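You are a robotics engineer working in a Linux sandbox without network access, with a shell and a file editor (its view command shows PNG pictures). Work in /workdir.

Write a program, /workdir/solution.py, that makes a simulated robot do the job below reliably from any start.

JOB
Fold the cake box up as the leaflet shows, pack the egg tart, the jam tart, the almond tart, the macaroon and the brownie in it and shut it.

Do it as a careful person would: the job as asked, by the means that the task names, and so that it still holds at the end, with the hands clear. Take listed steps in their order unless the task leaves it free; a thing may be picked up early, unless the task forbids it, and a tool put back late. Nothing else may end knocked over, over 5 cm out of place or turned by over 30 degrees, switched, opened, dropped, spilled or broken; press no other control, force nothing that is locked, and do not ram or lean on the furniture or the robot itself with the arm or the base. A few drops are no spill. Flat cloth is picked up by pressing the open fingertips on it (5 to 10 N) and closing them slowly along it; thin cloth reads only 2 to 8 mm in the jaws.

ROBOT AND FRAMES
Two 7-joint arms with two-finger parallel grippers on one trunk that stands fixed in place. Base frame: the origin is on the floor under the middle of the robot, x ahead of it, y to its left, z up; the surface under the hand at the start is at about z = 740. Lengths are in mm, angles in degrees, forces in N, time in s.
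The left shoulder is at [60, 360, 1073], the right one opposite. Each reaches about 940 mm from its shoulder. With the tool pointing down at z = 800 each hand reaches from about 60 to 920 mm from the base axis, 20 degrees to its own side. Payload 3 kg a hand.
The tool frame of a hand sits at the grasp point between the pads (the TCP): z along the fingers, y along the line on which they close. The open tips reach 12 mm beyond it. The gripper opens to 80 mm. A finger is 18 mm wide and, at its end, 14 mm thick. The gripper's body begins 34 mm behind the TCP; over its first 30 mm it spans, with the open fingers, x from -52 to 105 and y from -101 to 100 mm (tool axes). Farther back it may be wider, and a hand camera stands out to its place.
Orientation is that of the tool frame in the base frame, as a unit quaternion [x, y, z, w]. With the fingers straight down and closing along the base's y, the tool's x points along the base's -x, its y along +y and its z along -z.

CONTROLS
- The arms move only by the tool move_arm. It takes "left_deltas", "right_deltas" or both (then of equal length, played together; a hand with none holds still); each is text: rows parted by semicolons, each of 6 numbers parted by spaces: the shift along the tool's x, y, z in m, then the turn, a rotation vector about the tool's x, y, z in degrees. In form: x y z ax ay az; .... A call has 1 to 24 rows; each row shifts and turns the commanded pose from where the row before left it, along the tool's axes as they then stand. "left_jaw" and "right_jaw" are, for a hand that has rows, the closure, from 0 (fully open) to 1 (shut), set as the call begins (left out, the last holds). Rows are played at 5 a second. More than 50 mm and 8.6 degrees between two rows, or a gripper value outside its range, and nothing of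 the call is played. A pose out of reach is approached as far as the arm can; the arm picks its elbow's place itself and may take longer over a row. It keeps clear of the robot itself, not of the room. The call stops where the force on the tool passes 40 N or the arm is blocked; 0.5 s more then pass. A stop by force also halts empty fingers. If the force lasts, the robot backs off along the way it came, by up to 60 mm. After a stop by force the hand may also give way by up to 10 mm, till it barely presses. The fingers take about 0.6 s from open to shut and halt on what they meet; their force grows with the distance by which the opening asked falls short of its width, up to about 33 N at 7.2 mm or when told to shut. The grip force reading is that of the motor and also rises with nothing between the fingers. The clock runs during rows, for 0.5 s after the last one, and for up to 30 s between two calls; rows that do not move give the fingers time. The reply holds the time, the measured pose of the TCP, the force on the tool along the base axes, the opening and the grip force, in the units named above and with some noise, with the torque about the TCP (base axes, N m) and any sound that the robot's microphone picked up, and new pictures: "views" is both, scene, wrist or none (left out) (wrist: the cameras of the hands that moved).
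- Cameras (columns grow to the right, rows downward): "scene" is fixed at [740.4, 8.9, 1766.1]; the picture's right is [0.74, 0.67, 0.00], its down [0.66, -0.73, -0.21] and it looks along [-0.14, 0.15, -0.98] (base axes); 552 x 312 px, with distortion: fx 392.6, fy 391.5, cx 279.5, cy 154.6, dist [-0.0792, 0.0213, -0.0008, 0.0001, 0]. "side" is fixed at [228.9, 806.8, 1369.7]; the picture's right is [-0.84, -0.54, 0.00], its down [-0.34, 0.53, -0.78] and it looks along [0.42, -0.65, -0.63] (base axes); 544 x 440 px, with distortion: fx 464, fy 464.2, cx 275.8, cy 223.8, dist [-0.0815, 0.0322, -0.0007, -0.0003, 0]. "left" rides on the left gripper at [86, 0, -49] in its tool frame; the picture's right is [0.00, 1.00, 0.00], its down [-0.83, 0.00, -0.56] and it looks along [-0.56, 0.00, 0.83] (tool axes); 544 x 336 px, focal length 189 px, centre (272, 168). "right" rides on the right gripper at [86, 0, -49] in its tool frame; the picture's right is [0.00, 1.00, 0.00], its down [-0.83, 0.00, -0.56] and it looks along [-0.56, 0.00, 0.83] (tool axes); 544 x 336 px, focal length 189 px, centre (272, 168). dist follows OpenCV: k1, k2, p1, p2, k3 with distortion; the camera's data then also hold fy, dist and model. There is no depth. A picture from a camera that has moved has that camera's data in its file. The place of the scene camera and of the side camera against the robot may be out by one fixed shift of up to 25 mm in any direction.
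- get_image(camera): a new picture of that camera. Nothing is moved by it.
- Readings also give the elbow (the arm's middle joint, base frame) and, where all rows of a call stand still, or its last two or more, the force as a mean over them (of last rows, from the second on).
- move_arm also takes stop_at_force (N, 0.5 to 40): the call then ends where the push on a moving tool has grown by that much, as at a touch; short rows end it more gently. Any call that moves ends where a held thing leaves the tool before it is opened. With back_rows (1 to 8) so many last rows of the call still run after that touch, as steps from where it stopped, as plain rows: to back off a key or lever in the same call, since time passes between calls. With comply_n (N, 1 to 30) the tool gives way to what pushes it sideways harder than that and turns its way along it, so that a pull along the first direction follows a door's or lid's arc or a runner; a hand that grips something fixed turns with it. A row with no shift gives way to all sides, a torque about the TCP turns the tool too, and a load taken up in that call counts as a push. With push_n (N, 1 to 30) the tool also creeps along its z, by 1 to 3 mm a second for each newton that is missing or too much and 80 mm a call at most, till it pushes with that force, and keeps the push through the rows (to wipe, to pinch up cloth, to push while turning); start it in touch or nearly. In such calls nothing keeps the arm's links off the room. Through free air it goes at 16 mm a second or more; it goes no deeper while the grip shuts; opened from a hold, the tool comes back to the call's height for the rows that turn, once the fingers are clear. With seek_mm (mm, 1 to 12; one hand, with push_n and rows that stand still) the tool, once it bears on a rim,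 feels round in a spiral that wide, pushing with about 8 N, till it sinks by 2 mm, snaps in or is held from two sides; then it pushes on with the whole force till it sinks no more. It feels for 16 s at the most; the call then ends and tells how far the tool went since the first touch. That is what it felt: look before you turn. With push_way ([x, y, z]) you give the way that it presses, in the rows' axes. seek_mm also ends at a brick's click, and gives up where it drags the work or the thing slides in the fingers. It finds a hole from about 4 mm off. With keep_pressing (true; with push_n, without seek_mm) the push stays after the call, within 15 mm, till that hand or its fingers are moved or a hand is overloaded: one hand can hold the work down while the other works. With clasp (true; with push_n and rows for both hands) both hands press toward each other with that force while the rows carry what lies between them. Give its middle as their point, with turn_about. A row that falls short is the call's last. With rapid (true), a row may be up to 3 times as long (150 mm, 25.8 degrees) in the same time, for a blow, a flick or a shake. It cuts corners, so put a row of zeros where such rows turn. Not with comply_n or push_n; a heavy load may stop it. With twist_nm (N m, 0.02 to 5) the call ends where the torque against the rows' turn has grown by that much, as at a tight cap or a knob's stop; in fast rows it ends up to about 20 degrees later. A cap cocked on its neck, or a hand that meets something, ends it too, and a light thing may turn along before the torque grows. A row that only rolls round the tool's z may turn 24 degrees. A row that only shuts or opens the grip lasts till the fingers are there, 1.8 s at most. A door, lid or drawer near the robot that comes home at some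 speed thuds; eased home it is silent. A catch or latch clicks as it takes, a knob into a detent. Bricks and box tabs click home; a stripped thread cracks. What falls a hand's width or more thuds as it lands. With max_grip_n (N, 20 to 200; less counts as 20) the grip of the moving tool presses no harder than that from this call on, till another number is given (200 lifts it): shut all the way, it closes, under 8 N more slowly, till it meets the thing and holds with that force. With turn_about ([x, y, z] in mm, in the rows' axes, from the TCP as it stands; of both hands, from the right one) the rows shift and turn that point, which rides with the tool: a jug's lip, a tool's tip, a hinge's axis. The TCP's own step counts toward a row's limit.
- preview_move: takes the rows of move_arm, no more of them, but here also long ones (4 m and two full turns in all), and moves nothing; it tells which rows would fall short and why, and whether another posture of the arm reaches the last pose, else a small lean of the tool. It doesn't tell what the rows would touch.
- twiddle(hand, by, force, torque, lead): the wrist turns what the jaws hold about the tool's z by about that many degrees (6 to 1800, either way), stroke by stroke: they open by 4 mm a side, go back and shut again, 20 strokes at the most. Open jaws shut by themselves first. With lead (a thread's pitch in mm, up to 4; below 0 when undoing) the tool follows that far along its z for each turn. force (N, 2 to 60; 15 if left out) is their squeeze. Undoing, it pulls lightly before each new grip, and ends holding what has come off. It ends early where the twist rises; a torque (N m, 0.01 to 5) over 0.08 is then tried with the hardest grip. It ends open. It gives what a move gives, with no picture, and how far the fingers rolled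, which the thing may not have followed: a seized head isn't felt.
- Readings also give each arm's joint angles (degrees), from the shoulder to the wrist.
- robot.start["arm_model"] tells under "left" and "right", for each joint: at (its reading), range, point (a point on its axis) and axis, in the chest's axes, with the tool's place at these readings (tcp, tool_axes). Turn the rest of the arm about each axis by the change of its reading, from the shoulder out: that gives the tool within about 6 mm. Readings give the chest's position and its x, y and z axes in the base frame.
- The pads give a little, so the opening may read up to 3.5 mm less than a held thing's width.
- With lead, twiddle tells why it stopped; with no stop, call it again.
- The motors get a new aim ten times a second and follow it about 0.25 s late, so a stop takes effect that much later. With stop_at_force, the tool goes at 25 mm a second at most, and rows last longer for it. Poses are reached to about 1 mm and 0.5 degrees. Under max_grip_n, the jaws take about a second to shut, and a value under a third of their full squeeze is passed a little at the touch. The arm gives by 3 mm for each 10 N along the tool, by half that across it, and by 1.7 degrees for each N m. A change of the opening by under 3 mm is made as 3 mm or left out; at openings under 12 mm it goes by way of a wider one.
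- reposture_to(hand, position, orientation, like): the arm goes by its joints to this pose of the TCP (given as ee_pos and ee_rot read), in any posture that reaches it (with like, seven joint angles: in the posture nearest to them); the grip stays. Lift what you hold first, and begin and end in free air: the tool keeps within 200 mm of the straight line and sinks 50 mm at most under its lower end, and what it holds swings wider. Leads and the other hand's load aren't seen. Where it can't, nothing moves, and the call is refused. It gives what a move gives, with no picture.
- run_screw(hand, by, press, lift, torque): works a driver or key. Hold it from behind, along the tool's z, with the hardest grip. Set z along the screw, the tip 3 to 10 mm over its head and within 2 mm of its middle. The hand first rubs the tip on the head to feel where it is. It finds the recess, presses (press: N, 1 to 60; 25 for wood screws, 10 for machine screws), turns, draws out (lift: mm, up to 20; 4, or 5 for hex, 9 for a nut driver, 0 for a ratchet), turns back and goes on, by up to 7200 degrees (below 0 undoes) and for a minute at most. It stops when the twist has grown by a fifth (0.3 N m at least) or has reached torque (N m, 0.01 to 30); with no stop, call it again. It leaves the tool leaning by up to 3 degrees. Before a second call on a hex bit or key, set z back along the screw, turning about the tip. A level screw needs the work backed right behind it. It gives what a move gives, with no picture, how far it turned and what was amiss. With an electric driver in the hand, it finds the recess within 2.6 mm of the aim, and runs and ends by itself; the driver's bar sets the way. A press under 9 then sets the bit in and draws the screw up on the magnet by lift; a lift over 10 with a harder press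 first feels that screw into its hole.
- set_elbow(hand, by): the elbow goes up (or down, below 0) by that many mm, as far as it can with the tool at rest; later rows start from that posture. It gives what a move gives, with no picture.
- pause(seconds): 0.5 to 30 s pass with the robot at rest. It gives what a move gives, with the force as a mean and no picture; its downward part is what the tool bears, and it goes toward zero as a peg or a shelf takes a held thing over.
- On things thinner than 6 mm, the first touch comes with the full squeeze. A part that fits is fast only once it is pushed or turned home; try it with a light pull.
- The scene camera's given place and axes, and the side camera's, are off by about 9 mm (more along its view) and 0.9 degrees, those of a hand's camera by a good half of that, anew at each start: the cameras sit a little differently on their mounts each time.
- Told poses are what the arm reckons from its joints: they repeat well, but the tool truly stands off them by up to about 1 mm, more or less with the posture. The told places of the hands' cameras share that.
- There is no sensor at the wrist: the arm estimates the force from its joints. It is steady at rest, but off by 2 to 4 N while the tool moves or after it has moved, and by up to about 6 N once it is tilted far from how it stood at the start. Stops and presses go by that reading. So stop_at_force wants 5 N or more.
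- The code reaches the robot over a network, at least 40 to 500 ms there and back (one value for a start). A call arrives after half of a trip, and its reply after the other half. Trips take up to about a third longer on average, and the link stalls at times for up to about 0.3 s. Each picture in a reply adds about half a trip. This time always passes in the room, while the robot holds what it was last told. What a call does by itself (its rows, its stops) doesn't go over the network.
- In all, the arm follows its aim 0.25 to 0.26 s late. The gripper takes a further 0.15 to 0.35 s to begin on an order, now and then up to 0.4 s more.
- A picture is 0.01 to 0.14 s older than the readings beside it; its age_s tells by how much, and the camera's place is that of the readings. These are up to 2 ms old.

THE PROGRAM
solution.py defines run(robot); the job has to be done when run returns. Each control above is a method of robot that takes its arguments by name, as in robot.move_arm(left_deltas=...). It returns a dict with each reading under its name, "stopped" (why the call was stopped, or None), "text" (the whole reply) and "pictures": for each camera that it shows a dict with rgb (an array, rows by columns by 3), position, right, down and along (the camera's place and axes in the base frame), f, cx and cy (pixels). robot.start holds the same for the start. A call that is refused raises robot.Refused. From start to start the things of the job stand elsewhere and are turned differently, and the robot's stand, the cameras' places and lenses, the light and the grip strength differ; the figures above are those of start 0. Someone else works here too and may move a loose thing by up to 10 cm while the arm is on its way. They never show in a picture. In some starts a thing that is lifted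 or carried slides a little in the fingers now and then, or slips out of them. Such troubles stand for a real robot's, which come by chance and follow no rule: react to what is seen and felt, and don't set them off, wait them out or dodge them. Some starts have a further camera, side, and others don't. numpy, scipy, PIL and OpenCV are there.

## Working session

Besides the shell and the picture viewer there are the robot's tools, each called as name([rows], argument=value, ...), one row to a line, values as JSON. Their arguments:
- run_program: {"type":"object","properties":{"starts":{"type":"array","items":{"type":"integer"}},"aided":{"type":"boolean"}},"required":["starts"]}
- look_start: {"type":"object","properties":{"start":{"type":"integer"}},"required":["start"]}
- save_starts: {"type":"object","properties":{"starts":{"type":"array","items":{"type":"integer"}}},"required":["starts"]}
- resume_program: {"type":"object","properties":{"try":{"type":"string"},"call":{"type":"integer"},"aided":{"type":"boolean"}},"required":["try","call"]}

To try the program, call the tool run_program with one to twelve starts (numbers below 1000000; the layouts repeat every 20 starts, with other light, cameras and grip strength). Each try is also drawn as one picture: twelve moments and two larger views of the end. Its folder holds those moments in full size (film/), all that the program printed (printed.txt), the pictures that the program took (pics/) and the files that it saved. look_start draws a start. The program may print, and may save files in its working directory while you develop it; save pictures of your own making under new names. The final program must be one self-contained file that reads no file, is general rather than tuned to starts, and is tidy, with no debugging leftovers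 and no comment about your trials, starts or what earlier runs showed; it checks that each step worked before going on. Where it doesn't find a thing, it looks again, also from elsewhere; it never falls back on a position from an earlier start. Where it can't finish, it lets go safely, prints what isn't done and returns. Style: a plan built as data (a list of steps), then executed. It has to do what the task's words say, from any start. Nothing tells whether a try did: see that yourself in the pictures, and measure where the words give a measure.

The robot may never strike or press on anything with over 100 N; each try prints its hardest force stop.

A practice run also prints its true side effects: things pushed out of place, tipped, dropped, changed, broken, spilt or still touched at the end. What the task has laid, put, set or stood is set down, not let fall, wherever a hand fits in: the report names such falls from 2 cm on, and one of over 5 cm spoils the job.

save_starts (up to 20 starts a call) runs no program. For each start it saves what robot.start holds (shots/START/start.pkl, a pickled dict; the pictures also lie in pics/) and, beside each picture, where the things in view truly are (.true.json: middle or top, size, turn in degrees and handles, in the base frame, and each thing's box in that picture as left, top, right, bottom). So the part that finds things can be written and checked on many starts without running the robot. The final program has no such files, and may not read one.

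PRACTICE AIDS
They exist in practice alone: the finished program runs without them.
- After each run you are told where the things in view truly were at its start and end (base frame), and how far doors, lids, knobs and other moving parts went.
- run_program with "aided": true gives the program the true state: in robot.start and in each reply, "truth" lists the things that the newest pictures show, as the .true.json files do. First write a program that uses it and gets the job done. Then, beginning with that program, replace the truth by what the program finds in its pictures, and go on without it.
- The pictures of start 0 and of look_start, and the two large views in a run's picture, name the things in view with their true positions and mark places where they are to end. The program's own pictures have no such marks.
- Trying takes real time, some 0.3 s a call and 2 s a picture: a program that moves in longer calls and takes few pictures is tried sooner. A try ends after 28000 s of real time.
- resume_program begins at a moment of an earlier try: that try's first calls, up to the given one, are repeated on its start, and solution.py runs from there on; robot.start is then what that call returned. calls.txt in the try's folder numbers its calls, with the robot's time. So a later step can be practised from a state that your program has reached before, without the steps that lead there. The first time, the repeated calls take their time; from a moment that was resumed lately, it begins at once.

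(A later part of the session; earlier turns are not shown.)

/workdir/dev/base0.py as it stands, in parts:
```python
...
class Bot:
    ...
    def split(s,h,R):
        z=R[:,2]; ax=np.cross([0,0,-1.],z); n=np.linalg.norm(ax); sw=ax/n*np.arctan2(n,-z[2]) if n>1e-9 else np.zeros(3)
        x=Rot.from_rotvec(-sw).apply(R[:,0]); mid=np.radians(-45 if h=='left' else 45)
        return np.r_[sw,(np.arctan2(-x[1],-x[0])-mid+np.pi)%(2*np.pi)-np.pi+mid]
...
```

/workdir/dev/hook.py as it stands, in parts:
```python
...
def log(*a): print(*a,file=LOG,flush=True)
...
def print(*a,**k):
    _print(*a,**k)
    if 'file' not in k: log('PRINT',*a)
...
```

```bash
cd /workdir; ./sm 075; awk '/^STEP 14/{p=1} p' runs/075_start103/log.txt | cut -c1-330 | head -90
```

```text
== 075_start100: 635 lines, last STEP 23 call 520 t1058 shut the lid
  s23 LID elevation 182.0 tru None None tiltNone 
  s23 PRINT done, calls 559
== 075_start101: 648 lines, last STEP 23 call 535 t893 shut the lid
  s23 LID elevation 182.0 tru None None tiltNone 
  s23 PRINT done, calls 574
== 075_start102: 647 lines, last STEP 23 call 533 t968 shut the lid
  s23 LID elevation 183.0 tru None None tiltNone 
  s23 PRINT done, calls 572
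== 075_start103: 424 lines, last STEP 15 call 354 t671 fold the left lid wing
  s10 250 l set_down:876<heave:869<raise_front:1223 STOP stopped in row 13 (left hand): the force on the tool changed by a
  s15 PRINT Could not fold the left lid wing: the left arm stopped: out of reach
  s15 PRINT Could not fold the left lid wing: the left arm stopped: out of reach
  s15 PRINT Could not fold the left lid wing: the left arm stopped: out of reach
  s15 PRINT Could not fold the left lid wing: the left arm stopped: out of reach
  s15 PRINT FAILED at step 15 call 383
== 075_start104: 632 lines, last STEP 23 call 518 t894 shut the lid
  s23 LID elevation 183.0 tru None None tiltNone 
  s23 PRINT done, calls 557
== 075_start105: 668 lines, last STEP 23 call 554 t952 shut the lid
  s23 LID elevation 182.0 tru None None tiltNone 
  s23 PRINT done, calls 593
== 075_start106: 419 lines, last STEP 15 call 347 t660 fold the left lid wing
  s15 PRINT Could not fold the left lid wing: the left arm stopped: out of reach
  s15 PRINT Could not fold the left lid wing: the left arm stopped: out of reach
  s15 PRINT Could not fold the left lid wing: the left arm stopped: out of reach
  s15 PRINT Could not fold the left lid wing: the left arm stopped: out of reach
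  s15 PRINT FAILED at step 15 call 378
== 075_start107: 639 lines, last STEP 23 call 526 t920 shut the lid
  s10 250 l set_down:876<heave:869<raise_front:1223 STOP stopped in row 13 (left hand): the force on the tool changed by a
  s23 LID elevation 182.0 tru None None tiltNone 
  s23 PRINT done, calls 565
== 075_start108: 752 lines, last STEP 23 call 575 t1116 shut the lid
  s2 PRINT Could not fold up the right side: the right side is not up
  s20 PRINT Could not pack the almond tart: the almond tart is not in the fingers
  s23 583 r set_down:876<prop_lid:1480<swing_lid:1485 STOP stopped in row 5 (right hand): the force on the tool changed by a
  s23 LID elevation 0.0 tru None None tiltNone 
  s23 PRINT Could not shut the lid: the lid is not shut
  s23 LID elevation 0.0 tru None None tiltNone 
  s23 LID elevation 181.0 tru None None tiltNone 
  s23 PRINT done, calls 665
== 075_start109: 637 lines, last STEP 23 call 524 t866 shut the lid
  s10 250 l set_down:876<heave:869<raise_front:1223 STOP stopped in row 13 (left hand): the force on the tool changed by a
  s23 LID elevation 182.0 tru None None tiltNone 
  s23 PRINT done, calls 563
STEP 14 call 319 t619 fold the right lid wing
  320 t624 l travel:828<hook_lid_flap:1341<bend:1357 n14 p[ 97.6 196.6 164.1] F[ 1.8  0.9 -0.8] o80/0 q[-1 35  6 91 -1 79 96] 
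  321 t627 l hook_lid_flap:1346<bend:1357<fold_lid_flap:1362 n15 p[ 97.8 238.7  33.8] F[1.5 0.3 1. ] o80/0 q[-4 47  5 92 -3 67 93] 
  322 t629 l hook_lid_flap:1347<bend:1357<fold_lid_flap:1362 n5 p[ 75.7 238.9  33.9] F[ 2.3 -0.4  0.5] o80/0 q[-4 43  5 98 -3 64 93] 
  323 t630 l lift_hooked:1053<hook_lid_flap:1351<bend:1357 n5 p[ 74.2 239.5  24.3] F[1.9 3.2 1.5] o80/0 q[ -3  38   4 112  -4  40  94] 
  324 t634 l bear_down:847<lift_hooked:1055<hook_lid_flap:1351 n12 p[ 72.9 239.7  13.8] F[ 1.4  3.9 14.2] o79/0 q[ -3  37   3 119  -4  26  94] 
  325 t635 l drive_over:1043<lift_hooked:1056<hook_lid_flap:1351 n1 p[ 71.  239.9  16. ] F[ 3.6  4.8 14. ] o77/3 q[ -3  36   3 121  -5  22  95] 
  326 t636 l drive_over:1043<lift_hooked:1056<hook_lid_flap:1351 n1 p[ 70.  239.7  18. ] F[ 4.2  3.1 12. ] o76/0 q[ -2  35   2 123  -5  18  95] 
  327 t637 l drive_over:1043<lift_hooked:1056<hook_lid_flap:1351 n1 p[ 68.3 239.9  19. ] F[ 4.3  2.2 14.2] o73/2 q[ -2  35   2 125  -5  15  95] 
  328 t638 l drive_over:1043<lift_hooked:1056<hook_lid_flap:1351 n1 p[ 66.9 239.5  21.3] F[ 3.4  4.6 13.7] o73/0 q[ -2  34   2 127  -5  10  95] 
  329 t639 l drive_over:1043<lift_hooked:1056<hook_lid_flap:1351 n1 p[ 64.3 239.9  23. ] F[ 4.3  3.  11.3] o70/0 q[ -1  34   1 129  -6   6  96] 
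  330 t640 l drive_over:1043<lift_hooked:1056<hook_lid_flap:1351 n1 p[ 63.  239.8  25.4] F[ 2.4  3.9 14.5] o70/0 q[  0  33   0 131  -6   1  96] 
  331 t641 l drive_over:1043<lift_hooked:1056<hook_lid_flap:1351 n1 p[ 61.1 239.6  25.9] F[ 2.1  4.1 14.3] o66/2 q[  0  33   0 132  -6   0  96] 
  332 t642 l drive_over:1043<lift_hooked:1056<hook_lid_flap:1351 n1 p[ 58.3 239.9  27.6] F[ 0.9  3.4 15.6] o63/1 q[  1  33  -1 134  -6  -5  96] 
  333 t644 l drive_over:1043<lift_hooked:1056<hook_lid_flap:1351 n1 p[ 55.6 239.7  28.4] F[ 4.   2.9 14.4] o60/0 q[  2  33  -2 135  -6  -9  96] 
  334 t645 l drive_over:1043<lift_hooked:1056<hook_lid_flap:1351 n1 p[ 53.4 239.7  28.8] F[ 2.1  4.7 16. ] o55/0 q[  3  34  -3 136  -5 -12  97] 
  335 t646 l drive_over:1043<lift_hooked:1056<hook_lid_flap:1351 n1 p[ 51.2 239.7  28.8] F[ 1.9  3.6 16.4] o52/0 q[  3  34  -3 137  -5 -14  97] 
  336 t648 l drive_over:1043<lift_hooked:1056<hook_lid_flap:1351 n1 p[ 49.2 239.9  28.6] F[ 0.3  2.4 16.3] o48/0 q[  3  34  -3 138  -5 -16  97] 
  337 t649 l drive_over:1043<lift_hooked:1056<hook_lid_flap:1351 n1 p[ 47.  239.7  27.9] F[ 1.9  2.7 15.9] o44/0 q[  4  34  -4 138  -4 -17  96] 
  338 t650 l drive_over:1043<lift_hooked:1056<hook_lid_flap:1351 n1 p[ 45.7 239.6  27.4] F[ 3.2  2.5 16.7] o41/0 q[  4  34  -4 138  -4 -18  96] 
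  339 t652 l drive_over:1043<lift_hooked:1056<hook_lid_flap:1351 n1 p[ 44.2 239.7  26.6] F[ 2.7  3.1 16.3] o38/0 q[  4  34  -4 138  -4 -18  96] 
  340 t653 l drive_over:1043<lift_hooked:1056<hook_lid_flap:1351 n1 p[ 42.8 239.7  25.5] F[ 1.6  2.4 16.2] o33/0 q[  3  34  -3 138  -5 -16  96] 
  341 t654 l drive_over:1043<lift_hooked:1056<hook_lid_flap:1351 n1 p[ 41.9 239.6  24.1] F[ 2.1  2.3 17. ] o30/0 q[  3  34  -3 138  -5 -14  96] 
  342 t656 l drive_over:1043<lift_hooked:1056<hook_lid_flap:1351 n1 p[ 41.6 239.4  22.7] F[ 2.6  3.  15.8] o27/0 q[  3  33  -3 137  -5 -10  96] 
  343 t657 l drive_over:1043<lift_hooked:1056<hook_lid_flap:1351 n1 p[ 42.6 239.7  21.4] F[ 3.4  2.5 16.8] o27/0 q[  1  33  -1 136  -5  -5  96] 
  344 t657 l drive_over:1043<lift_hooked:1056<hook_lid_flap:1351 n1 p[ 43.1 239.6  20.8] F[ 1.9  2.6 16.5] o27/0 q[  1  33  -1 135  -5  -2  96] 
  345 t658 l drive_over:1045<lift_hooked:1056<hook_lid_flap:1351 n2 p[ 43.3 239.6  21.3] F[2.9 3.5 8.7] o27/0 q[  0  32   0 134  -5  -1  96] 
  346 t660 l drive_over:1048<lift_hooked:1056<hook_lid_flap:1351 n2 p[ 41.9 239.5  25.3] F[1.1 2.2 9.9] o32/1 q[  4  34  -3 138  -4 -14  96] 
  347 t661 l drive_over:1048<lift_hooked:1056<hook_lid_flap:1351 n1 p[ 45.4 239.3  28.2] F[-0.4  4.7  9.3] o42/0 q[  4  34  -4 138  -3 -17  96] 
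  348 t663 l drive_over:1048<lift_hooked:1056<hook_lid_flap:1351 n1 p[ 53.3 239.4  29.4] F[3.9 2.4 8.5] o54/0 q[  3  34  -3 136  -4 -12  96] 
  349 t664 l drive_over:1048<lift_hooked:1056<hook_lid_flap:1351 n1 p[ 60.9 239.4  26.3] F[-1.9  2.2  8. ] o66/0 q[  1  33   0 132  -4   0  95] 
  350 t666 l drive_over:1049<lift_hooked:1056<hook_lid_flap:1351 n6 p[ 59.7 239.4 102.8] F[0.3 1.5 1.6] o66/0 q[ -2  21   2 136  -6   8  96] 
  351 t669 l travel:828<picture:919<look:931 n15 p[-45.4 214.6 165.2] F[0.3 0.5 1. ] o66/0 q[-15   1  20 146   0  33   5] 
  352 t669 pic left picture:921<look:931<look_at:952
  353 t671 l travel:828<picture:919<look:931 n3 p[ 55.7 214.9 164.7] F[0.1 0.5 1.2] o66/0 q[-14  16  17 126  -7  40   9] 
  354 t671 pic left picture:921<look:931<look_at:952
LOOK est [563.5, 112.3] 1.2 FW=89 IW=98 LB=89 LF=90 LS=90 LID=1 RB=91 RF=90 RW=89 RS=90 WT=82 agree 0.79 cpu 0.7
STEP 15 call 354 t671 fold the left lid wing
  355 t675 l travel:828<hook_lid_flap:1341<bend:1357 n14 p[-95.5 239.8  85.4] F[-0.6  0.9  1.9] o80/0 q[ -7  10  -4 157 -62  -3 -37] 
  356 t676 r heave:870<hook_lid_flap:1343<bend:1357 n1 p[-89.5 -25.3  39.1] F[ 1.  -0.3 -0.2] o3/42 q[ 18  40  26 122  -3  10 -51] 
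  357 t678 r hook_lid_flap:1345<bend:1357<fold_lid_flap:1362 n6 p[-81.8 -25.3  73.8] F[-0.7  0.1 -1.6] o3/42 q[  8  39  35 117   2  26 -54] 
  358 t680 l hook_lid_flap:1346<bend:1357<fold_lid_flap:1362 n5 p[-95.  240.5  26.8] F[-0.2  0.6  5.1] o80/0 q[ -14   25    3  140 -122   -1   22] 
  359 t681 l hook_lid_flap:1347<bend:1357<fold_lid_flap:1362 n5 p[-73.1 240.4  25.8] F[-1.3  0.5  1.1] o80/0 q[  -7   27   -4  137 -113   -4   15] 
  360 t683 r set_down:876<hook_lid_flap:1349<bend:1357 n7 p[-88.9 -25.4  41.1] F[1.4 0.9 2. ] o3/42 q[ 17  40  27 122  -3  10 -51] 
  361 t684 r heave:870<hook_lid_flap:1350<bend:1357 n1 p[-88.7 -25.   38.5] F[-1.1 -0.4  8.6] o3/42 q[ 17  40  26 122  -3   9 -51] 
  362 t685 l lift_hooked:1053<hook_lid_flap:1351<bend:1357 n2 p[-71.9 240.7  24.2] F[-2.3  2.1  1.1] o80/1 q[  26   34  -36  135 -104  -20   14] 
  363 t688 l bear_down:847<lift_hooked:1055<hook_lid_flap:1351 n12 p[-70.3 240.9  13.9] F[ 6.6  2.5 21.3] o79/0 q[  28   44  -37  120 -128  -32   44] 
  364 t689 l drive_over:1043<lift_hooked:1056<hook_lid_flap:1351 n1 p[-68.8 240.8  15.1] F[-0.2  3.  16.2] o77/5 q[  20   42  -27  115 -143  -31   59] 
  365 t690 l drive_over:1043<lift_hooked:1056<hook_lid_flap:1351 n1 p[-68.2 240.8  15.8] F[-0.1  3.1 16.4] o77/3 q[  13   42  -17  112 -159  -31   73] 
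  366 t692 l drive_over:1043<lift_hooked:1056<hook_lid_flap:1351 n1 p[-67.  240.7  15.9] F[ 3.1  1.9 17.6] o74/6 q[  11   42  -14  111 -162  -31   77] 
  367 t692 l drive_over:1043<lift_hooked:1056<hook_lid_flap:1351 n1 p[-67.  240.7  15.9] F[ 5.7  2.7 17. ] o74/7 q[  11   42  -14  111 -162  -31   77]  left hand out of reach, approached as far as the arm can: row 1 (row 1: joint 5, 6 at its end (1 is at the shoulder); short by 3.0 mm and 3.0 degrees)
PRINT Could not fold the left lid wing: the left arm stopped: out of reach
  368 t693 r heave:870<release:903<let_go:898 n1 p[-88.7 -25.3  39.8] F[-0.4  0.7 -0.9] o3/42 q[ 18  40  26 122  -4  10 -50] 
  369 t695 r unpinch:890<release:905<let_go:898 n1 p[-89.  -25.5  40.9] F[ 0.4 -0.  -0.5] o40/0 q[ 17  40  26 122  -3  10 -51] 
  370 t696 r unpinch:891<release:905<let_go:898 n3 p[-89.3 -46.   96.6] F[-1.   0.7 -1. ] o40/0 q[ 10  31  33 127  -1  14 -52] 
  371 t698 r travel:828<park:834<let_go:898 n8 p[   0.2 -235.1  189.6] F[ 1.   0.9 -0.8] o40/0 q[-16  15  38 128   9  35 -77] 
  372 t700 l release:913<let_go:898 n1 p[-66.  240.5  17.4] F[0.8 1.9 1.4] o80/0 q[  11   41  -14  112 -162  -30   76]  left hand out of reach, approached as far as the arm can: row 1 (row 1: joint 5 at its end (1 is at the shoulder); short by 0.0 mm and 3.0 degrees)
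  373 t701 l travel:828<park:834<let_go:898 n6 p[-71.7 240.4  61.3] F[ 0.8  1.6 -0.4] o80/0 q[  13   34  -16  115 -164  -33   78]  left hand out of reach, approached as far as the arm can: row 2 (row 2: joint 5, 6 at its end (1 is at the shoulder); short by 12.0 mm and 1.0 degrees)
  374 t702 l travel:828<picture:919<look:931 n15 p[-73.5 240.4  69.8] F[ 0.4  0.5 -0.3] o80/0 q[  14   33  -17  116 -164  -33   78]  left hand out of reach, approached as far as the arm can: row 1 (row 1: joint 5, 6 at its end (1 is at the shoulder); short by 19.0 mm and 1.0 degrees)
PRINT Could not fold the left lid wing: the left arm stopped: out of reach
  375 t703 l release:913<let_go:898 n1 p[-73.3 240.1  69.6] F[ 0.4  0.4 -0.4] o80/0 q[  14   33  -17  116 -164  -33   78] 
  376 t704 l release:914<let_go:898 n6 p[-74.4 240.2  79.6] F[-0.6  0.4  0.4] o80/0 q[  14   31  -17  117 -164  -33   78]  left hand out of reach, approached as far as the arm can: row 2 (row 2: joint 5, 6 at its end (1 is at the shoulder); short by 13.0 mm and 1.0 degrees)
  377 t705 l travel:828<park:834<let_go:898 n6 p[-76.1 240.6  86.8] F[ 0.4 -0.2  0.9] o80/0 q[  15   30  -18  118 -165  -33   78]  left hand out of reach, approached as far as the arm can: row 1 (row 1: joint 5, 6 at its end (1 is at the shoulder); short by 10.0 mm and 1.0 degrees)
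  378 t705 l travel:828<picture:919<look:931 n14 p[-77.1 240.8  95. ] F[-0.2  1.3  0.1] o80/0 q[  15   28  -18  119 -165  -33   78]  left hand out of reach, approached as far as the arm can: row 1 (row 1: joint 5, 6 at its end (1 is at the shoulder); short by 20.0 mm and 1.0 degrees)
PRINT Could not fold the left lid wing: the left arm stopped: out of reach
  379 t706 l release:913<let_go:898 n1 p[-77.  240.7  94.9] F[0.1 1.3 0.1] o80/0 q[  15   28  -18  119 -165  -33   78] 
  380 t707 l release:914<let_go:898 n6 p[-79.8 241.1 104.5] F[0.9 0.7 1.3] o80/0 q[  16   26  -19  121 -164  -32   78]  left hand out of reach, approached as far as the arm can: row 2 (row 2: joint 5, 6 at its end (1 is at the shoulder); short by 14.0 mm and 1.0 degrees)
  381 t708 l travel:828<park:834<let_go:898 n5 p[-80.4 240.6 113.4] F[-0.1  1.2 -0.9] o80/0 q[  17   25  -20  121 -165  -33   78]  left hand out of reach, approached as far as the arm can: row 2 (row 2: joint 5, 6 at its end (1 is at the shoulder); short by 30.0 mm and 4.0 degrees)
  382 t710 l travel:828<picture:919<look:931 n14 p[-79.3 239.4 117.1] F[-1.1  1.9  0.5] o80/0 q[  20   24  -23  122 -163  -33   84]  left hand out of reach, approached as far as the arm can: row 3 (row 3: joint 5, 6 at its end (1 is at the shoulder); short by 7.0 mm and 7.0 degrees)
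PRINT Could not fold the left lid wing: the left arm stopped: out of reach
  383 t710 l travel:828<park:834<let_go:898 n4 p[-77.9 238.4 117.9] F[-0.4  1.6  0. ] o80/0 q[  19   24  -22  121 -163  -33   83]  left hand out of reach, approached as far as the arm can: row 1 (row 1: joint 5, 6 at its end (1 is at the shoulder); short by 25.0 mm and 4.0 degrees)
PRINT FAILED at step 15 call 383
```

```bash
cd /workdir && cat tmp/qr.py; python3 tmp/qr.py 075 | head -80
```

```text
import re,sys,glob,numpy as np
np.set_printoptions(linewidth=200)
for d in sorted(glob.glob(f'runs/{sys.argv[1]}_start*')):
    Q={'l':[],'r':[]}
    for l in open(d+'/log.txt'):
        m=re.match(r'\s+(\d+) t\d+ ([lr]) (\S+) .* o(\d+)/\S+ q\[([^]]*)\]',l)
        if m: Q[m[2]].append(np.array(m[5].split(),int))
    print(d[5:].ljust(12),' | '.join(h+' '+' '.join(f"{a}..{b}" for a,b in zip(np.min(Q[h],0),np.max(Q[h],0))) for h in Q if Q[h]))
075_start100 l -88..24 -22..54 -39..75 89..164 -72..71 -21..90 -143..115 | r -60..71 6..68 -10..75 71..139 -41..92 -4..70 -128..84
075_start101 l -87..21 -8..60 -22..76 82..156 -61..68 -15..92 -138..93 | r -50..64 7..66 -6..66 63..131 -39..82 -1..66 -127..88
075_start102 l -137..99 -44..51 -103..136 104..164 -53..131 -28..91 -210..101 | r -77..80 -12..82 -13..90 74..146 -41..99 -8..53 -123..86
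075_start103 l -86..40 -18..52 -37..73 91..167 -165..77 -33..88 -137..115 | r -16..69 -3..65 -15..42 64..144 -38..86 -10..62 -130..78
075_start104 l -127..66 -39..58 -67..116 79..164 -97..72 -14..87 -133..118 | r -39..64 4..64 -18..52 56..139 -31..88 -11..72 -136..72
075_start105 l -79..33 -10..50 -35..68 88..160 -32..68 -16..96 -149..89 | r -44..64 10..73 -5..64 49..130 -38..81 4..76 -124..94
075_start106 l -94..45 -42..48 -61..96 94..168 -165..76 -33..90 -143..118 | r -12..71 5..64 -11..41 63..139 -43..91 -6..70 -130..82
075_start107 l -63..23 -3..58 -19..57 68..152 -53..73 -13..89 -130..94 | r -50..58 13..67 -6..62 62..128 -42..70 -3..65 -128..86
075_start108 l -58..52 -20..51 -36..66 89..167 -105..75 -21..90 -122..104 | r -86..68 -17..78 -14..113 79..153 -58..71 -18..57 -120..84
075_start109 l -61..28 -6..57 -25..53 82..156 -31..72 -14..92 -138..96 | r -40..59 7..76 -7..55 41..129 -36..76 2..83 -129..90
```

```bash
cd /workdir && cat > tmp/s15.py <<'E'
import re,sys,glob,numpy as np
for r in sys.argv[1:]:
  for d in sorted(glob.glob(f'runs/{r}_start*')):
    t=open(d+'/log.txt').read()
    if 'STEP 15 ' not in t: continue
    est=re.findall(r'LOOK est (\[[^]]*\] \S+)',t.split('STEP 15 ')[0])[-1]
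    s=t.split('STEP 15 ')[1].split('STEP 16 ')[0]
    Q=[np.array(m.split(),int) for m in re.findall(r' t\d+ l .* o\d+/\S+ q\[([^]]*)\]',s)][:6]
    print(d[5:].ljust(13),est.ljust(22),' | '.join(f'{q[2]:4d}{q[4]:5d}{q[5]:4d}' for q in Q))
E
python3 tmp/s15.py 075 074 067 066; cat kin.py | head -80; cat mock2.py
```

```text
075_start100  [561.6, 134.5] -1.3      11  -54  -2 |  -35  -64 -21 |  -26  -72 -15 |    2  -68  -2 |   22  -48  13 |   24  -45  16
075_start101  [583.9, 144.3] -0.4      15  -49  -1 |  -22  -59 -15 |  -12  -61 -10 |    7  -61   0 |   23  -46  15 |   26  -43  18
075_start102  [506.7, 133.2] -1.0      16   87  -4 |  -12  131   3 |  -17  119   5 |  -10  102   2 |  -20   62   9 |  -23   56  12
075_start103  [563.5, 112.3] 1.2       -4  -62  -3 |    3 -122  -1 |   -4 -113  -4 |  -36 -104 -20 |  -37 -128 -32 |  -27 -143 -31
075_start104  [600.2, 111.7] 0.9       10  -48   0 |  -24  -68 -14 |  -10  -68  -7 |    9  -61   3 |   23  -46  16 |   26  -43  19
075_start105  [569.5, 181.6] 0.8       12  -14  -4 |    0  -12 -15 |    1  -12 -12 |    2  -13  -7 |    4  -12   7 |    5  -11  10
075_start106  [558.3, 124.5] 2.0       -6  -64  -4 |    6 -124   0 |   -1 -115  -3 |  -27 -111 -15 |  -39 -124 -32 |  -31 -139 -31
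075_start107  [600.2, 110.0] -0.2       8  -45   0 |  -19  -52 -12 |  -10  -53  -8 |    2  -51   0 |   17  -43  12 |   22  -38  18
075_start108  [560.2, 108.9] -1.0       4  -54  -3 |  -36  -60 -21 |  -27  -66 -16 |    2  -68  -2 |   21  -49  12 |   24  -45  16
075_start109  [589.3, 138.6] 0.1        4  -30  -3 |  -12  -29 -14 |   -8  -30 -10 |   -2  -31  -4 |    9  -28   7 |   13  -25  14
074_start14   [564.5, 110.3] -0.7      -1  -51  -4 |  -35  -59 -20 |  -27  -64 -16 |    2  -68  -1 |   21  -48  13 |   24  -46  16
074_start15   [563.4, 141.3] 1.7        7    8  -6 |    6    7 -17 |    5    7 -14 |    4    8  -9 |   -2    7   6 |   -2    7   8
074_start16   [597.2, 108.9] -0.6      12  -50   0 |  -24  -70 -14 |   -8  -70  -6 |    8  -60   2 |   23  -45  16 |   25  -43  18
074_start17   [560.4, 107.8] -1.5       5  -56  -2 |  -36  -61 -21 |  -27  -67 -15 |    2  -72  -1 |   22  -49  13 |   25  -47  16
074_start18   [597.5, 111.6] 0.6       10  -49   0 |  -23  -62 -13 |  -10  -68  -7 |    7  -59   1 |   20  -47  12 |   24  -42  18
074_start19   [561.0, 109.6] -1.4       3  -52  -2 |  -33  -59 -19 |  -25  -64 -14 |    1  -67  -2 |   21  -48  12 |   24  -45  15
067_start10   [598.0, 110.5] 0.3        8  -49   0 |  -23  -62 -13 |  -11  -67  -7 |    6  -58   2 |   19  -46  12 |   24  -41  18
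067_start11   [596.3, 178.9] -0.4     111   90  34 |  122  104  35 |  122  101  36 |  122   95  37 |  122   84  42 |  121   79  45
067_start12   [512.7, 154.7] 1.0      104   98  27 |  119  115  33 |  120  112  33 |  121  105  33 |  121   90  38 |  120   86  40
067_start13   [509.7, 114.3] 1.3       31   30 -11 |   26   28 -25 |   23   30 -22 |   18   34 -15 |   -4   39   2 |   -8   36   5
067_start9    [594.0, 136.3] 0.8       13  -50   0 |  -25  -68 -15 |  -10  -70  -8 |   10  -63   2 |   21  -50  13 |   26  -45  18
066_start0    [561.8, 133.1] -0.5     107   95  34 |  119  109  36 |  120  106  36 |  120  100  38 |  120   86  44 |  119   83  46
066_start1    [576.8, 138.8] 3.4      103  100  47 |  115  111  46 |  115  109  47 |  114  104  48 |  115   92  54 |  114   90  55
066_start3    [562.4, 110.4] -0.6     146   75   4 |  144  107  12 |  141  101  15 |  138   91  18 |  134   73  27 |  133   70  30
066_start6    [566.4, 125.3] 0.7        4  -53  -2 |  -38  -63 -21 |  -28  -71 -15 |    0  -68  -2 |   20  -48  12 |   24  -44  16
066_start7    [595.9, 107.9] 0.2       10  -46   0 |  -20  -56 -13 |  -11  -57  -8 |    5  -57   0 |   18  -46  12 |   24  -40  18
066_start8    [560.7, 110.9] 1.0       -1  -50  -3 |  -36  -57 -20 |  -28  -61 -16 |   -2  -68  -3 |   20  -48  11 |   23  -44  15
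import numpy as np
from scipy.spatial.transform import Rotation as Rot
from scipy.spatial import cKDTree
from tools import load
AM=load(0)['arm_model']
DH=[(0,333,0),(0,0,-90),(0,316,90),(82.5,0,90),(-82.5,384,-90),(0,0,90),(88,0,90)]
def toq(h,r):
    r=np.array(r,float); s=-1 if h=='left' else 1
    return np.radians([s*r[0],r[1],s*r[2],-r[3],s*r[4],180-r[5],s*r[6]+45])
def frames(h,r):
    T=np.eye(4); T[:3,3]=[60,360 if h=='left' else -360,740]; out=[]
    for (a,d,al),q in zip(DH,toq(h,r)):
        ca,sa,c,s=np.cos(np.radians(al)),np.sin(np.radians(al)),np.cos(q),np.sin(q)
        T=T@np.array([[c,-s,0,a],[s*ca,c*ca,-sa,-d*sa],[s*sa,c*sa,ca,d*ca],[0,0,0,1]]); out.append(T)
    c,s=np.cos(np.radians(135)),np.sin(np.radians(135))
    out.append(T@np.array([[c,-s,0,0],[s,c,0,0],[0,0,1,207],[0,0,0,1]])); return out
LO,HI=np.array(AM['left']['range']).T
def ik(h,r,p,R,it=12):
    r=np.array(r,float); s=-1 if h=='left' else 1; sg=np.array([s,1,s,-1,s,-1,s])
    for _it in range(it):
        F=frames(h,r); T=F[-1]
        e=np.r_[(p-T[:3,3])/300,Rot.from_matrix(R@T[:3,:3].T).as_rotvec()]
        if np.abs(e).max()<3e-4: break
        J=np.array([np.r_[np.cross(f[:3,2],T[:3,3]-f[:3,3])/300,f[:3,2]]*g for f,g in zip(F,sg)]).T
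        free=np.ones(7)
        for _ in range(3):
            Jf=J*free; d=np.degrees(Jf.T@np.linalg.solve(Jf@Jf.T+1e-3*np.eye(6),e))
            bad=((r+d<LO)|(r+d>HI))&(free>0)
            if not bad.any(): break
            free[bad]=0
        if _it==0:
            N=np.eye(7)-np.linalg.pinv(J)@J; u=(2*r-LO-HI)/(HI-LO); d=d+np.clip(N@(-40*u**7-np.array([0,0,.08,0,0,0,0])*r),-3,3)
        r=np.clip(r+d*min(1,10/max(np.abs(d).max(),1e-9)),LO,HI)
    T=frames(h,r)[-1]
    return r,np.linalg.norm(p-T[:3,3]),np.degrees(Rot.from_matrix(R@T[:3,:3].T).magnitude())
def boxpts(lo,hi,st=9):
    g=[np.linspace(a,b,max(2,int(np.ceil((b-a)/st))+1)) for a,b in zip(lo,hi)]
    P=np.stack(np.meshgrid(*g),-1).reshape(-1,3); m=((P==np.array(lo,float))|(P==np.array(hi,float))).any(1); return P[m]
def cyl(a,b,r0,r1=None,st=12,cap=True):
    a,b=np.array(a,float),np.array(b,float); r1=r1 or r0; L=np.linalg.norm(b-a); z=(b-a)/L
    x=np.cross(z,[.3,.5,.81]); x/=np.linalg.norm(x); y=np.cross(z,x); P=[]
    def ring(c,r): t=np.linspace(0,2*np.pi,max(4,int(6.28*r/st)),endpoint=False); P.append(c+r*(np.outer(np.cos(t),x)+np.outer(np.sin(t),y)))
    for u in np.linspace(0,1,int(L/st)+2): ring(a+(b-a)*u,r0+(r1-r0)*u)
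    for c,r in ((a,r0),(b,r1)):
        for q in np.arange(1,r,st): ring(c,q)
    return np.vstack(P)
PARTS={'l2':(1,cyl((0,0,-60),(0,0,130),60)),'l3':(2,np.vstack([cyl((0,0,-316),(0,0,-60),60),cyl((82,-55,0),(82,110,0),58)])),
 'l4':(3,np.vstack([cyl((0,0,-55),(0,0,110),58),cyl((-82,30,0),(-82,124,0),56)])),
 'l5':(4,np.vstack([cyl((0,0,-264),(0,0,-200),56),cyl((0,10,-200),(0,85,-60),52,38),cyl((0,40,0),(0,125,0),50)])),
 'l6':(5,np.vstack([cyl((0,0,-44),(0,0,56),48),cyl((88,-51,0),(88,82,0),45),cyl((0,10,0),(88,20,0),48)])),
 'l7':(7,np.vstack([cyl((0,0,-155),(0,0,-100),45),boxpts((-30,0,-148),(30,88,-105))])),
 'hand':(7,np.vstack([boxpts((-21,-102,-60),(21,102,-34)),boxpts((-32,-102,-100),(32,102,-60))])),
 'cam':(7,np.vstack([boxpts((68,-16,-66),(105,16,-32)),cyl((30,0,-100),(86,0,-49),9)]))}
def cloud(h,r,op=0):
    F=frames(h,r); C={n:P@F[k][:3,:3].T+F[k][:3,3] for n,(k,P) in PARTS.items()}
    f=np.vstack([boxpts((-9,op/2,-6),(9,op/2+14,12.2),5),boxpts((-10.5,op/2+4,-34),(10.5,op/2+26,-18),7)]); f=np.vstack([f,f*[1,-1,1]])
    C['fing']=f@F[7][:3,:3].T+F[7][:3,3]; return C
def clearance(A,B):
    na=sum([[n]*len(p) for n,p in A.items()],[]); nb=sum([[n]*len(p) for n,p in B.items()],[])
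    d,j=cKDTree(np.vstack(list(B.values()))).query(np.vstack(list(A.values())),distance_upper_bound=120); i=d.argmin()
    return (round(d[i]),na[i],nb[j[i]]) if np.isfinite(d[i]) else (120,'','')
def floor(A):
    n=min((k for k in A if k!='fing'),key=lambda k:A[k][:,2].min()); return round(A[n][:,2].min()-740),n
def reach(h,p,R,r=None,n=15):
    from scipy.spatial.transform import Slerp
    r=np.array(AM[h]['at'] if r is None else r,float); T=frames(h,r)[-1]; sl=Slerp([0,1],Rot.from_matrix([T[:3,:3],R]))
    for k in range(1,n+1): r,e,a=ik(h,r,T[:3,3]+(np.array(p)-T[:3,3])*k/n,sl(k/n).as_matrix())
    return r,e,a
if __name__=='__main__':
    np.set_printoptions(precision=1,suppress=True)
    for h in AM: T=frames(h,AM[h]['at'])[-1]; print(T[:3,3],np.array(AM[h]['tcp'])+[0,0,1073],T[:3,:3].T.round(2).tolist())
    print(reach('left',[639.8,59.7,900],np.diag([-1.,1,-1])),[21.5, 29.7, 6.5, 103.2, -4.5, 47.5, 30.3])
    print(frames('left',[-34.3, 31.9, 39.3, 115.4, -152.2, 32.7, -38.9])[-1][:3,3],[741.5, 320.3, 926.0])
    print(frames('right',[18.6, 68.2, 12.5, 59.4, 27.0, 59.7, 69.3])[-1][:3,3])
"""dry run of the final-style program with ideal vision: python3 mock2.py layouts..."""
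import sys,glob,numpy as np
import kin
from tools import load,truth
exec(''.join(open(f).read() for f in sorted(glob.glob('/workdir/src/[a-g]_*.py'))))
EDGE=dict(zip(range(20),[391,441,341,391,441,441,391,494,391,494,494,494,341,341,391,391,441,391,494,391]))
class M:
    class Refused(Exception): pass
    def __init__(s,st):
        s.q={h:np.array(st[h+'_joint angles'],float) for h in('left','right')}; s.T={h:kin.frames(h,s.q[h])[-1] for h in s.q}; s.op={'left':80,'right':80}
        s.n=0; s.t=0; s.start=s.rep(); s.bad={}; s.step=''
    def rep(s):
        d=dict(stopped=None,text='',clock=0)
        for h in s.q: d.update({h+'_ee_pos':s.T[h][:3,3].copy(),h+'_ee_rot':Rotation.from_matrix(s.T[h][:3,:3]).as_quat(),h+'_contact_force':np.zeros(3),h+'_opening':s.op[h],h+'_grasp_force':30,h+'_joint angles':[0]*7})
        return d
    def move_arm(s,**k):
        s.n+=1; h='left' if 'left_deltas' in k else 'right'; r=np.array([[float(v) for v in r.split()] for r in k[h+'_deltas'].split(';')]); s.t+=len(r)*.2+.85
        if h+'_jaw' in k: s.op[h]=80*(1-k[h+'_jaw'])
        worst=(999,); err=0; lim=(99,0); fl=(99,''); o='left' if h=='right' else 'right'; Co=None
        for i in range(len(r)):
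            assert np.linalg.norm(r[i,:3])<=.05 and np.linalg.norm(r[i,3:])<=8.6,r[i]
            D=np.eye(4); D[:3,3]=r[i,:3]*1000; D[:3,:3]=Rotation.from_rotvec(r[i,3:],degrees=True).as_matrix(); s.T[h]=s.T[h]@D
            s.q[h],e,a=kin.ik(h,s.q[h],s.T[h][:3,3],s.T[h][:3,:3]); 
            if max(e,a)>1.5:
                best=min((kin.reach(h,s.T[h][:3,3],s.T[h][:3,:3],np.array(kin.AM[h]['at'])+np.array([-.5*d,0,d,0,0,0,t]),8) for d in(0,-40,40) for t in(0,60)),key=lambda r:max(r[1:]))
                if max(best[1:])<max(e,a): s.bad.setdefault((s.step,h[0],'reposture',''),''); s.q[h],e,a=best
            err=max(err,e,a); m=np.minimum(s.q[h]-kin.LO,kin.HI-s.q[h]); lim=min(lim,(round(m.min()),m.argmin()+1))
            if i%5==4 or i==len(r)-1 and len(r)>2:
                C=kin.cloud(h,s.q[h],s.op[h]); fl=min(fl,kin.floor(C))
                if np.linalg.norm(s.T[h][:3,3]-s.T[o][:3,3])<450: Co=Co or kin.cloud(o,s.q[o],s.op[o]); worst=min(worst,kin.clearance(C,Co))
        f=sys._getframe(1); lines=[]
        while f: 
            if f.f_code.co_filename=='<string>' and f.f_code.co_name not in('move','go','travel'): lines.append(f'{f.f_code.co_name}:{f.f_lineno}')
            f=f.f_back
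        for bad,txt in((worst[0]<25,f'clear{worst}'),(err>1.5,f'err{err:.0f}'),(lim[0]<5,f'lim{lim[0]}j{lim[1]}'),(fl[0]<6,f'floor{fl}')):
            if bad: s.bad.setdefault((s.step,h[0],lines[0],txt[:3]),txt)
        return s.rep()
def dry(n):
    st=load(n); T=truth(n); m=M(st); job=Job(m); job.arms.clicks=2; b=T['cake box']; G=globals()
    feet={k:vec(*T[k]['centre'][:2],BOARD) for k in PASTRIES}
    Job.check_pinch=lambda *a:None; Arms.view=lambda s,h:type('V',(),dict(tool=s.measured(h)))
    Job.find_blank=lambda s:s.box.update(x=b['centre'][0],y=b['centre'][1],yaw=b['yaw'])
    G['fit']=G['search_place']=lambda *a,**k:None; G['agreement']=lambda *a,**k:1; G['slots_open']=lambda *a:'lock' not in m.full; G['find_table_edge']=lambda *a:EDGE[n]
    G['find_pastry']=lambda st,v,name,*a:{**st,**dict(zip('xyz',job.pastries.get(name,feet[name]))),'yaw':T[name]['yaw']}
    G['find_pastries']=lambda st,v,names,*a:{k:find_pastry(st,v,k) for k in names}
    Job.spot=lambda s,name,*a:find_pastry(s.box,0,name); G['between_fingers']=G['difference']=lambda *a:0; G['front_lies_flat']=lambda *a:False
    def sv(box,views,shape,ranges,*a):
        for h in ranges:
            if h in BENDS: box[h]=(76 if 'left' in h else 58) if 'side' in h and h+' upright' not in m.full and box[h]!=85 else BENDS[h].wanted
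            elif h=='front wall': box[h]=90 if 'lock' in m.full else 52
            elif h=='inner wall': box[h]=98 if box['wall top']>80 else 20
    G['search_values']=sv; G['lid_elevation']=lambda *a:180
    for s in PLAN:
        m.step=s.what[:22]; m.full=s.what; t=m.t; s.action(job)
        if 0: print(s.what,round(m.t-t))
    print('layout',n,'edge',EDGE[n],'pmax',job.board_side,m.n,'calls',round(m.t),'s')
    agg={}
    for k,v in m.bad.items():
        if k[3] not in('flo',): agg.setdefault(k[0],[]).append(f'{k[1]} {k[2]} {v}'.replace("'","").replace(', ',','))
    for k,v in agg.items(): print('   ',k,'|','; '.join(v[:4]))
for a in sys.argv[1:]: dry(int(a))
```

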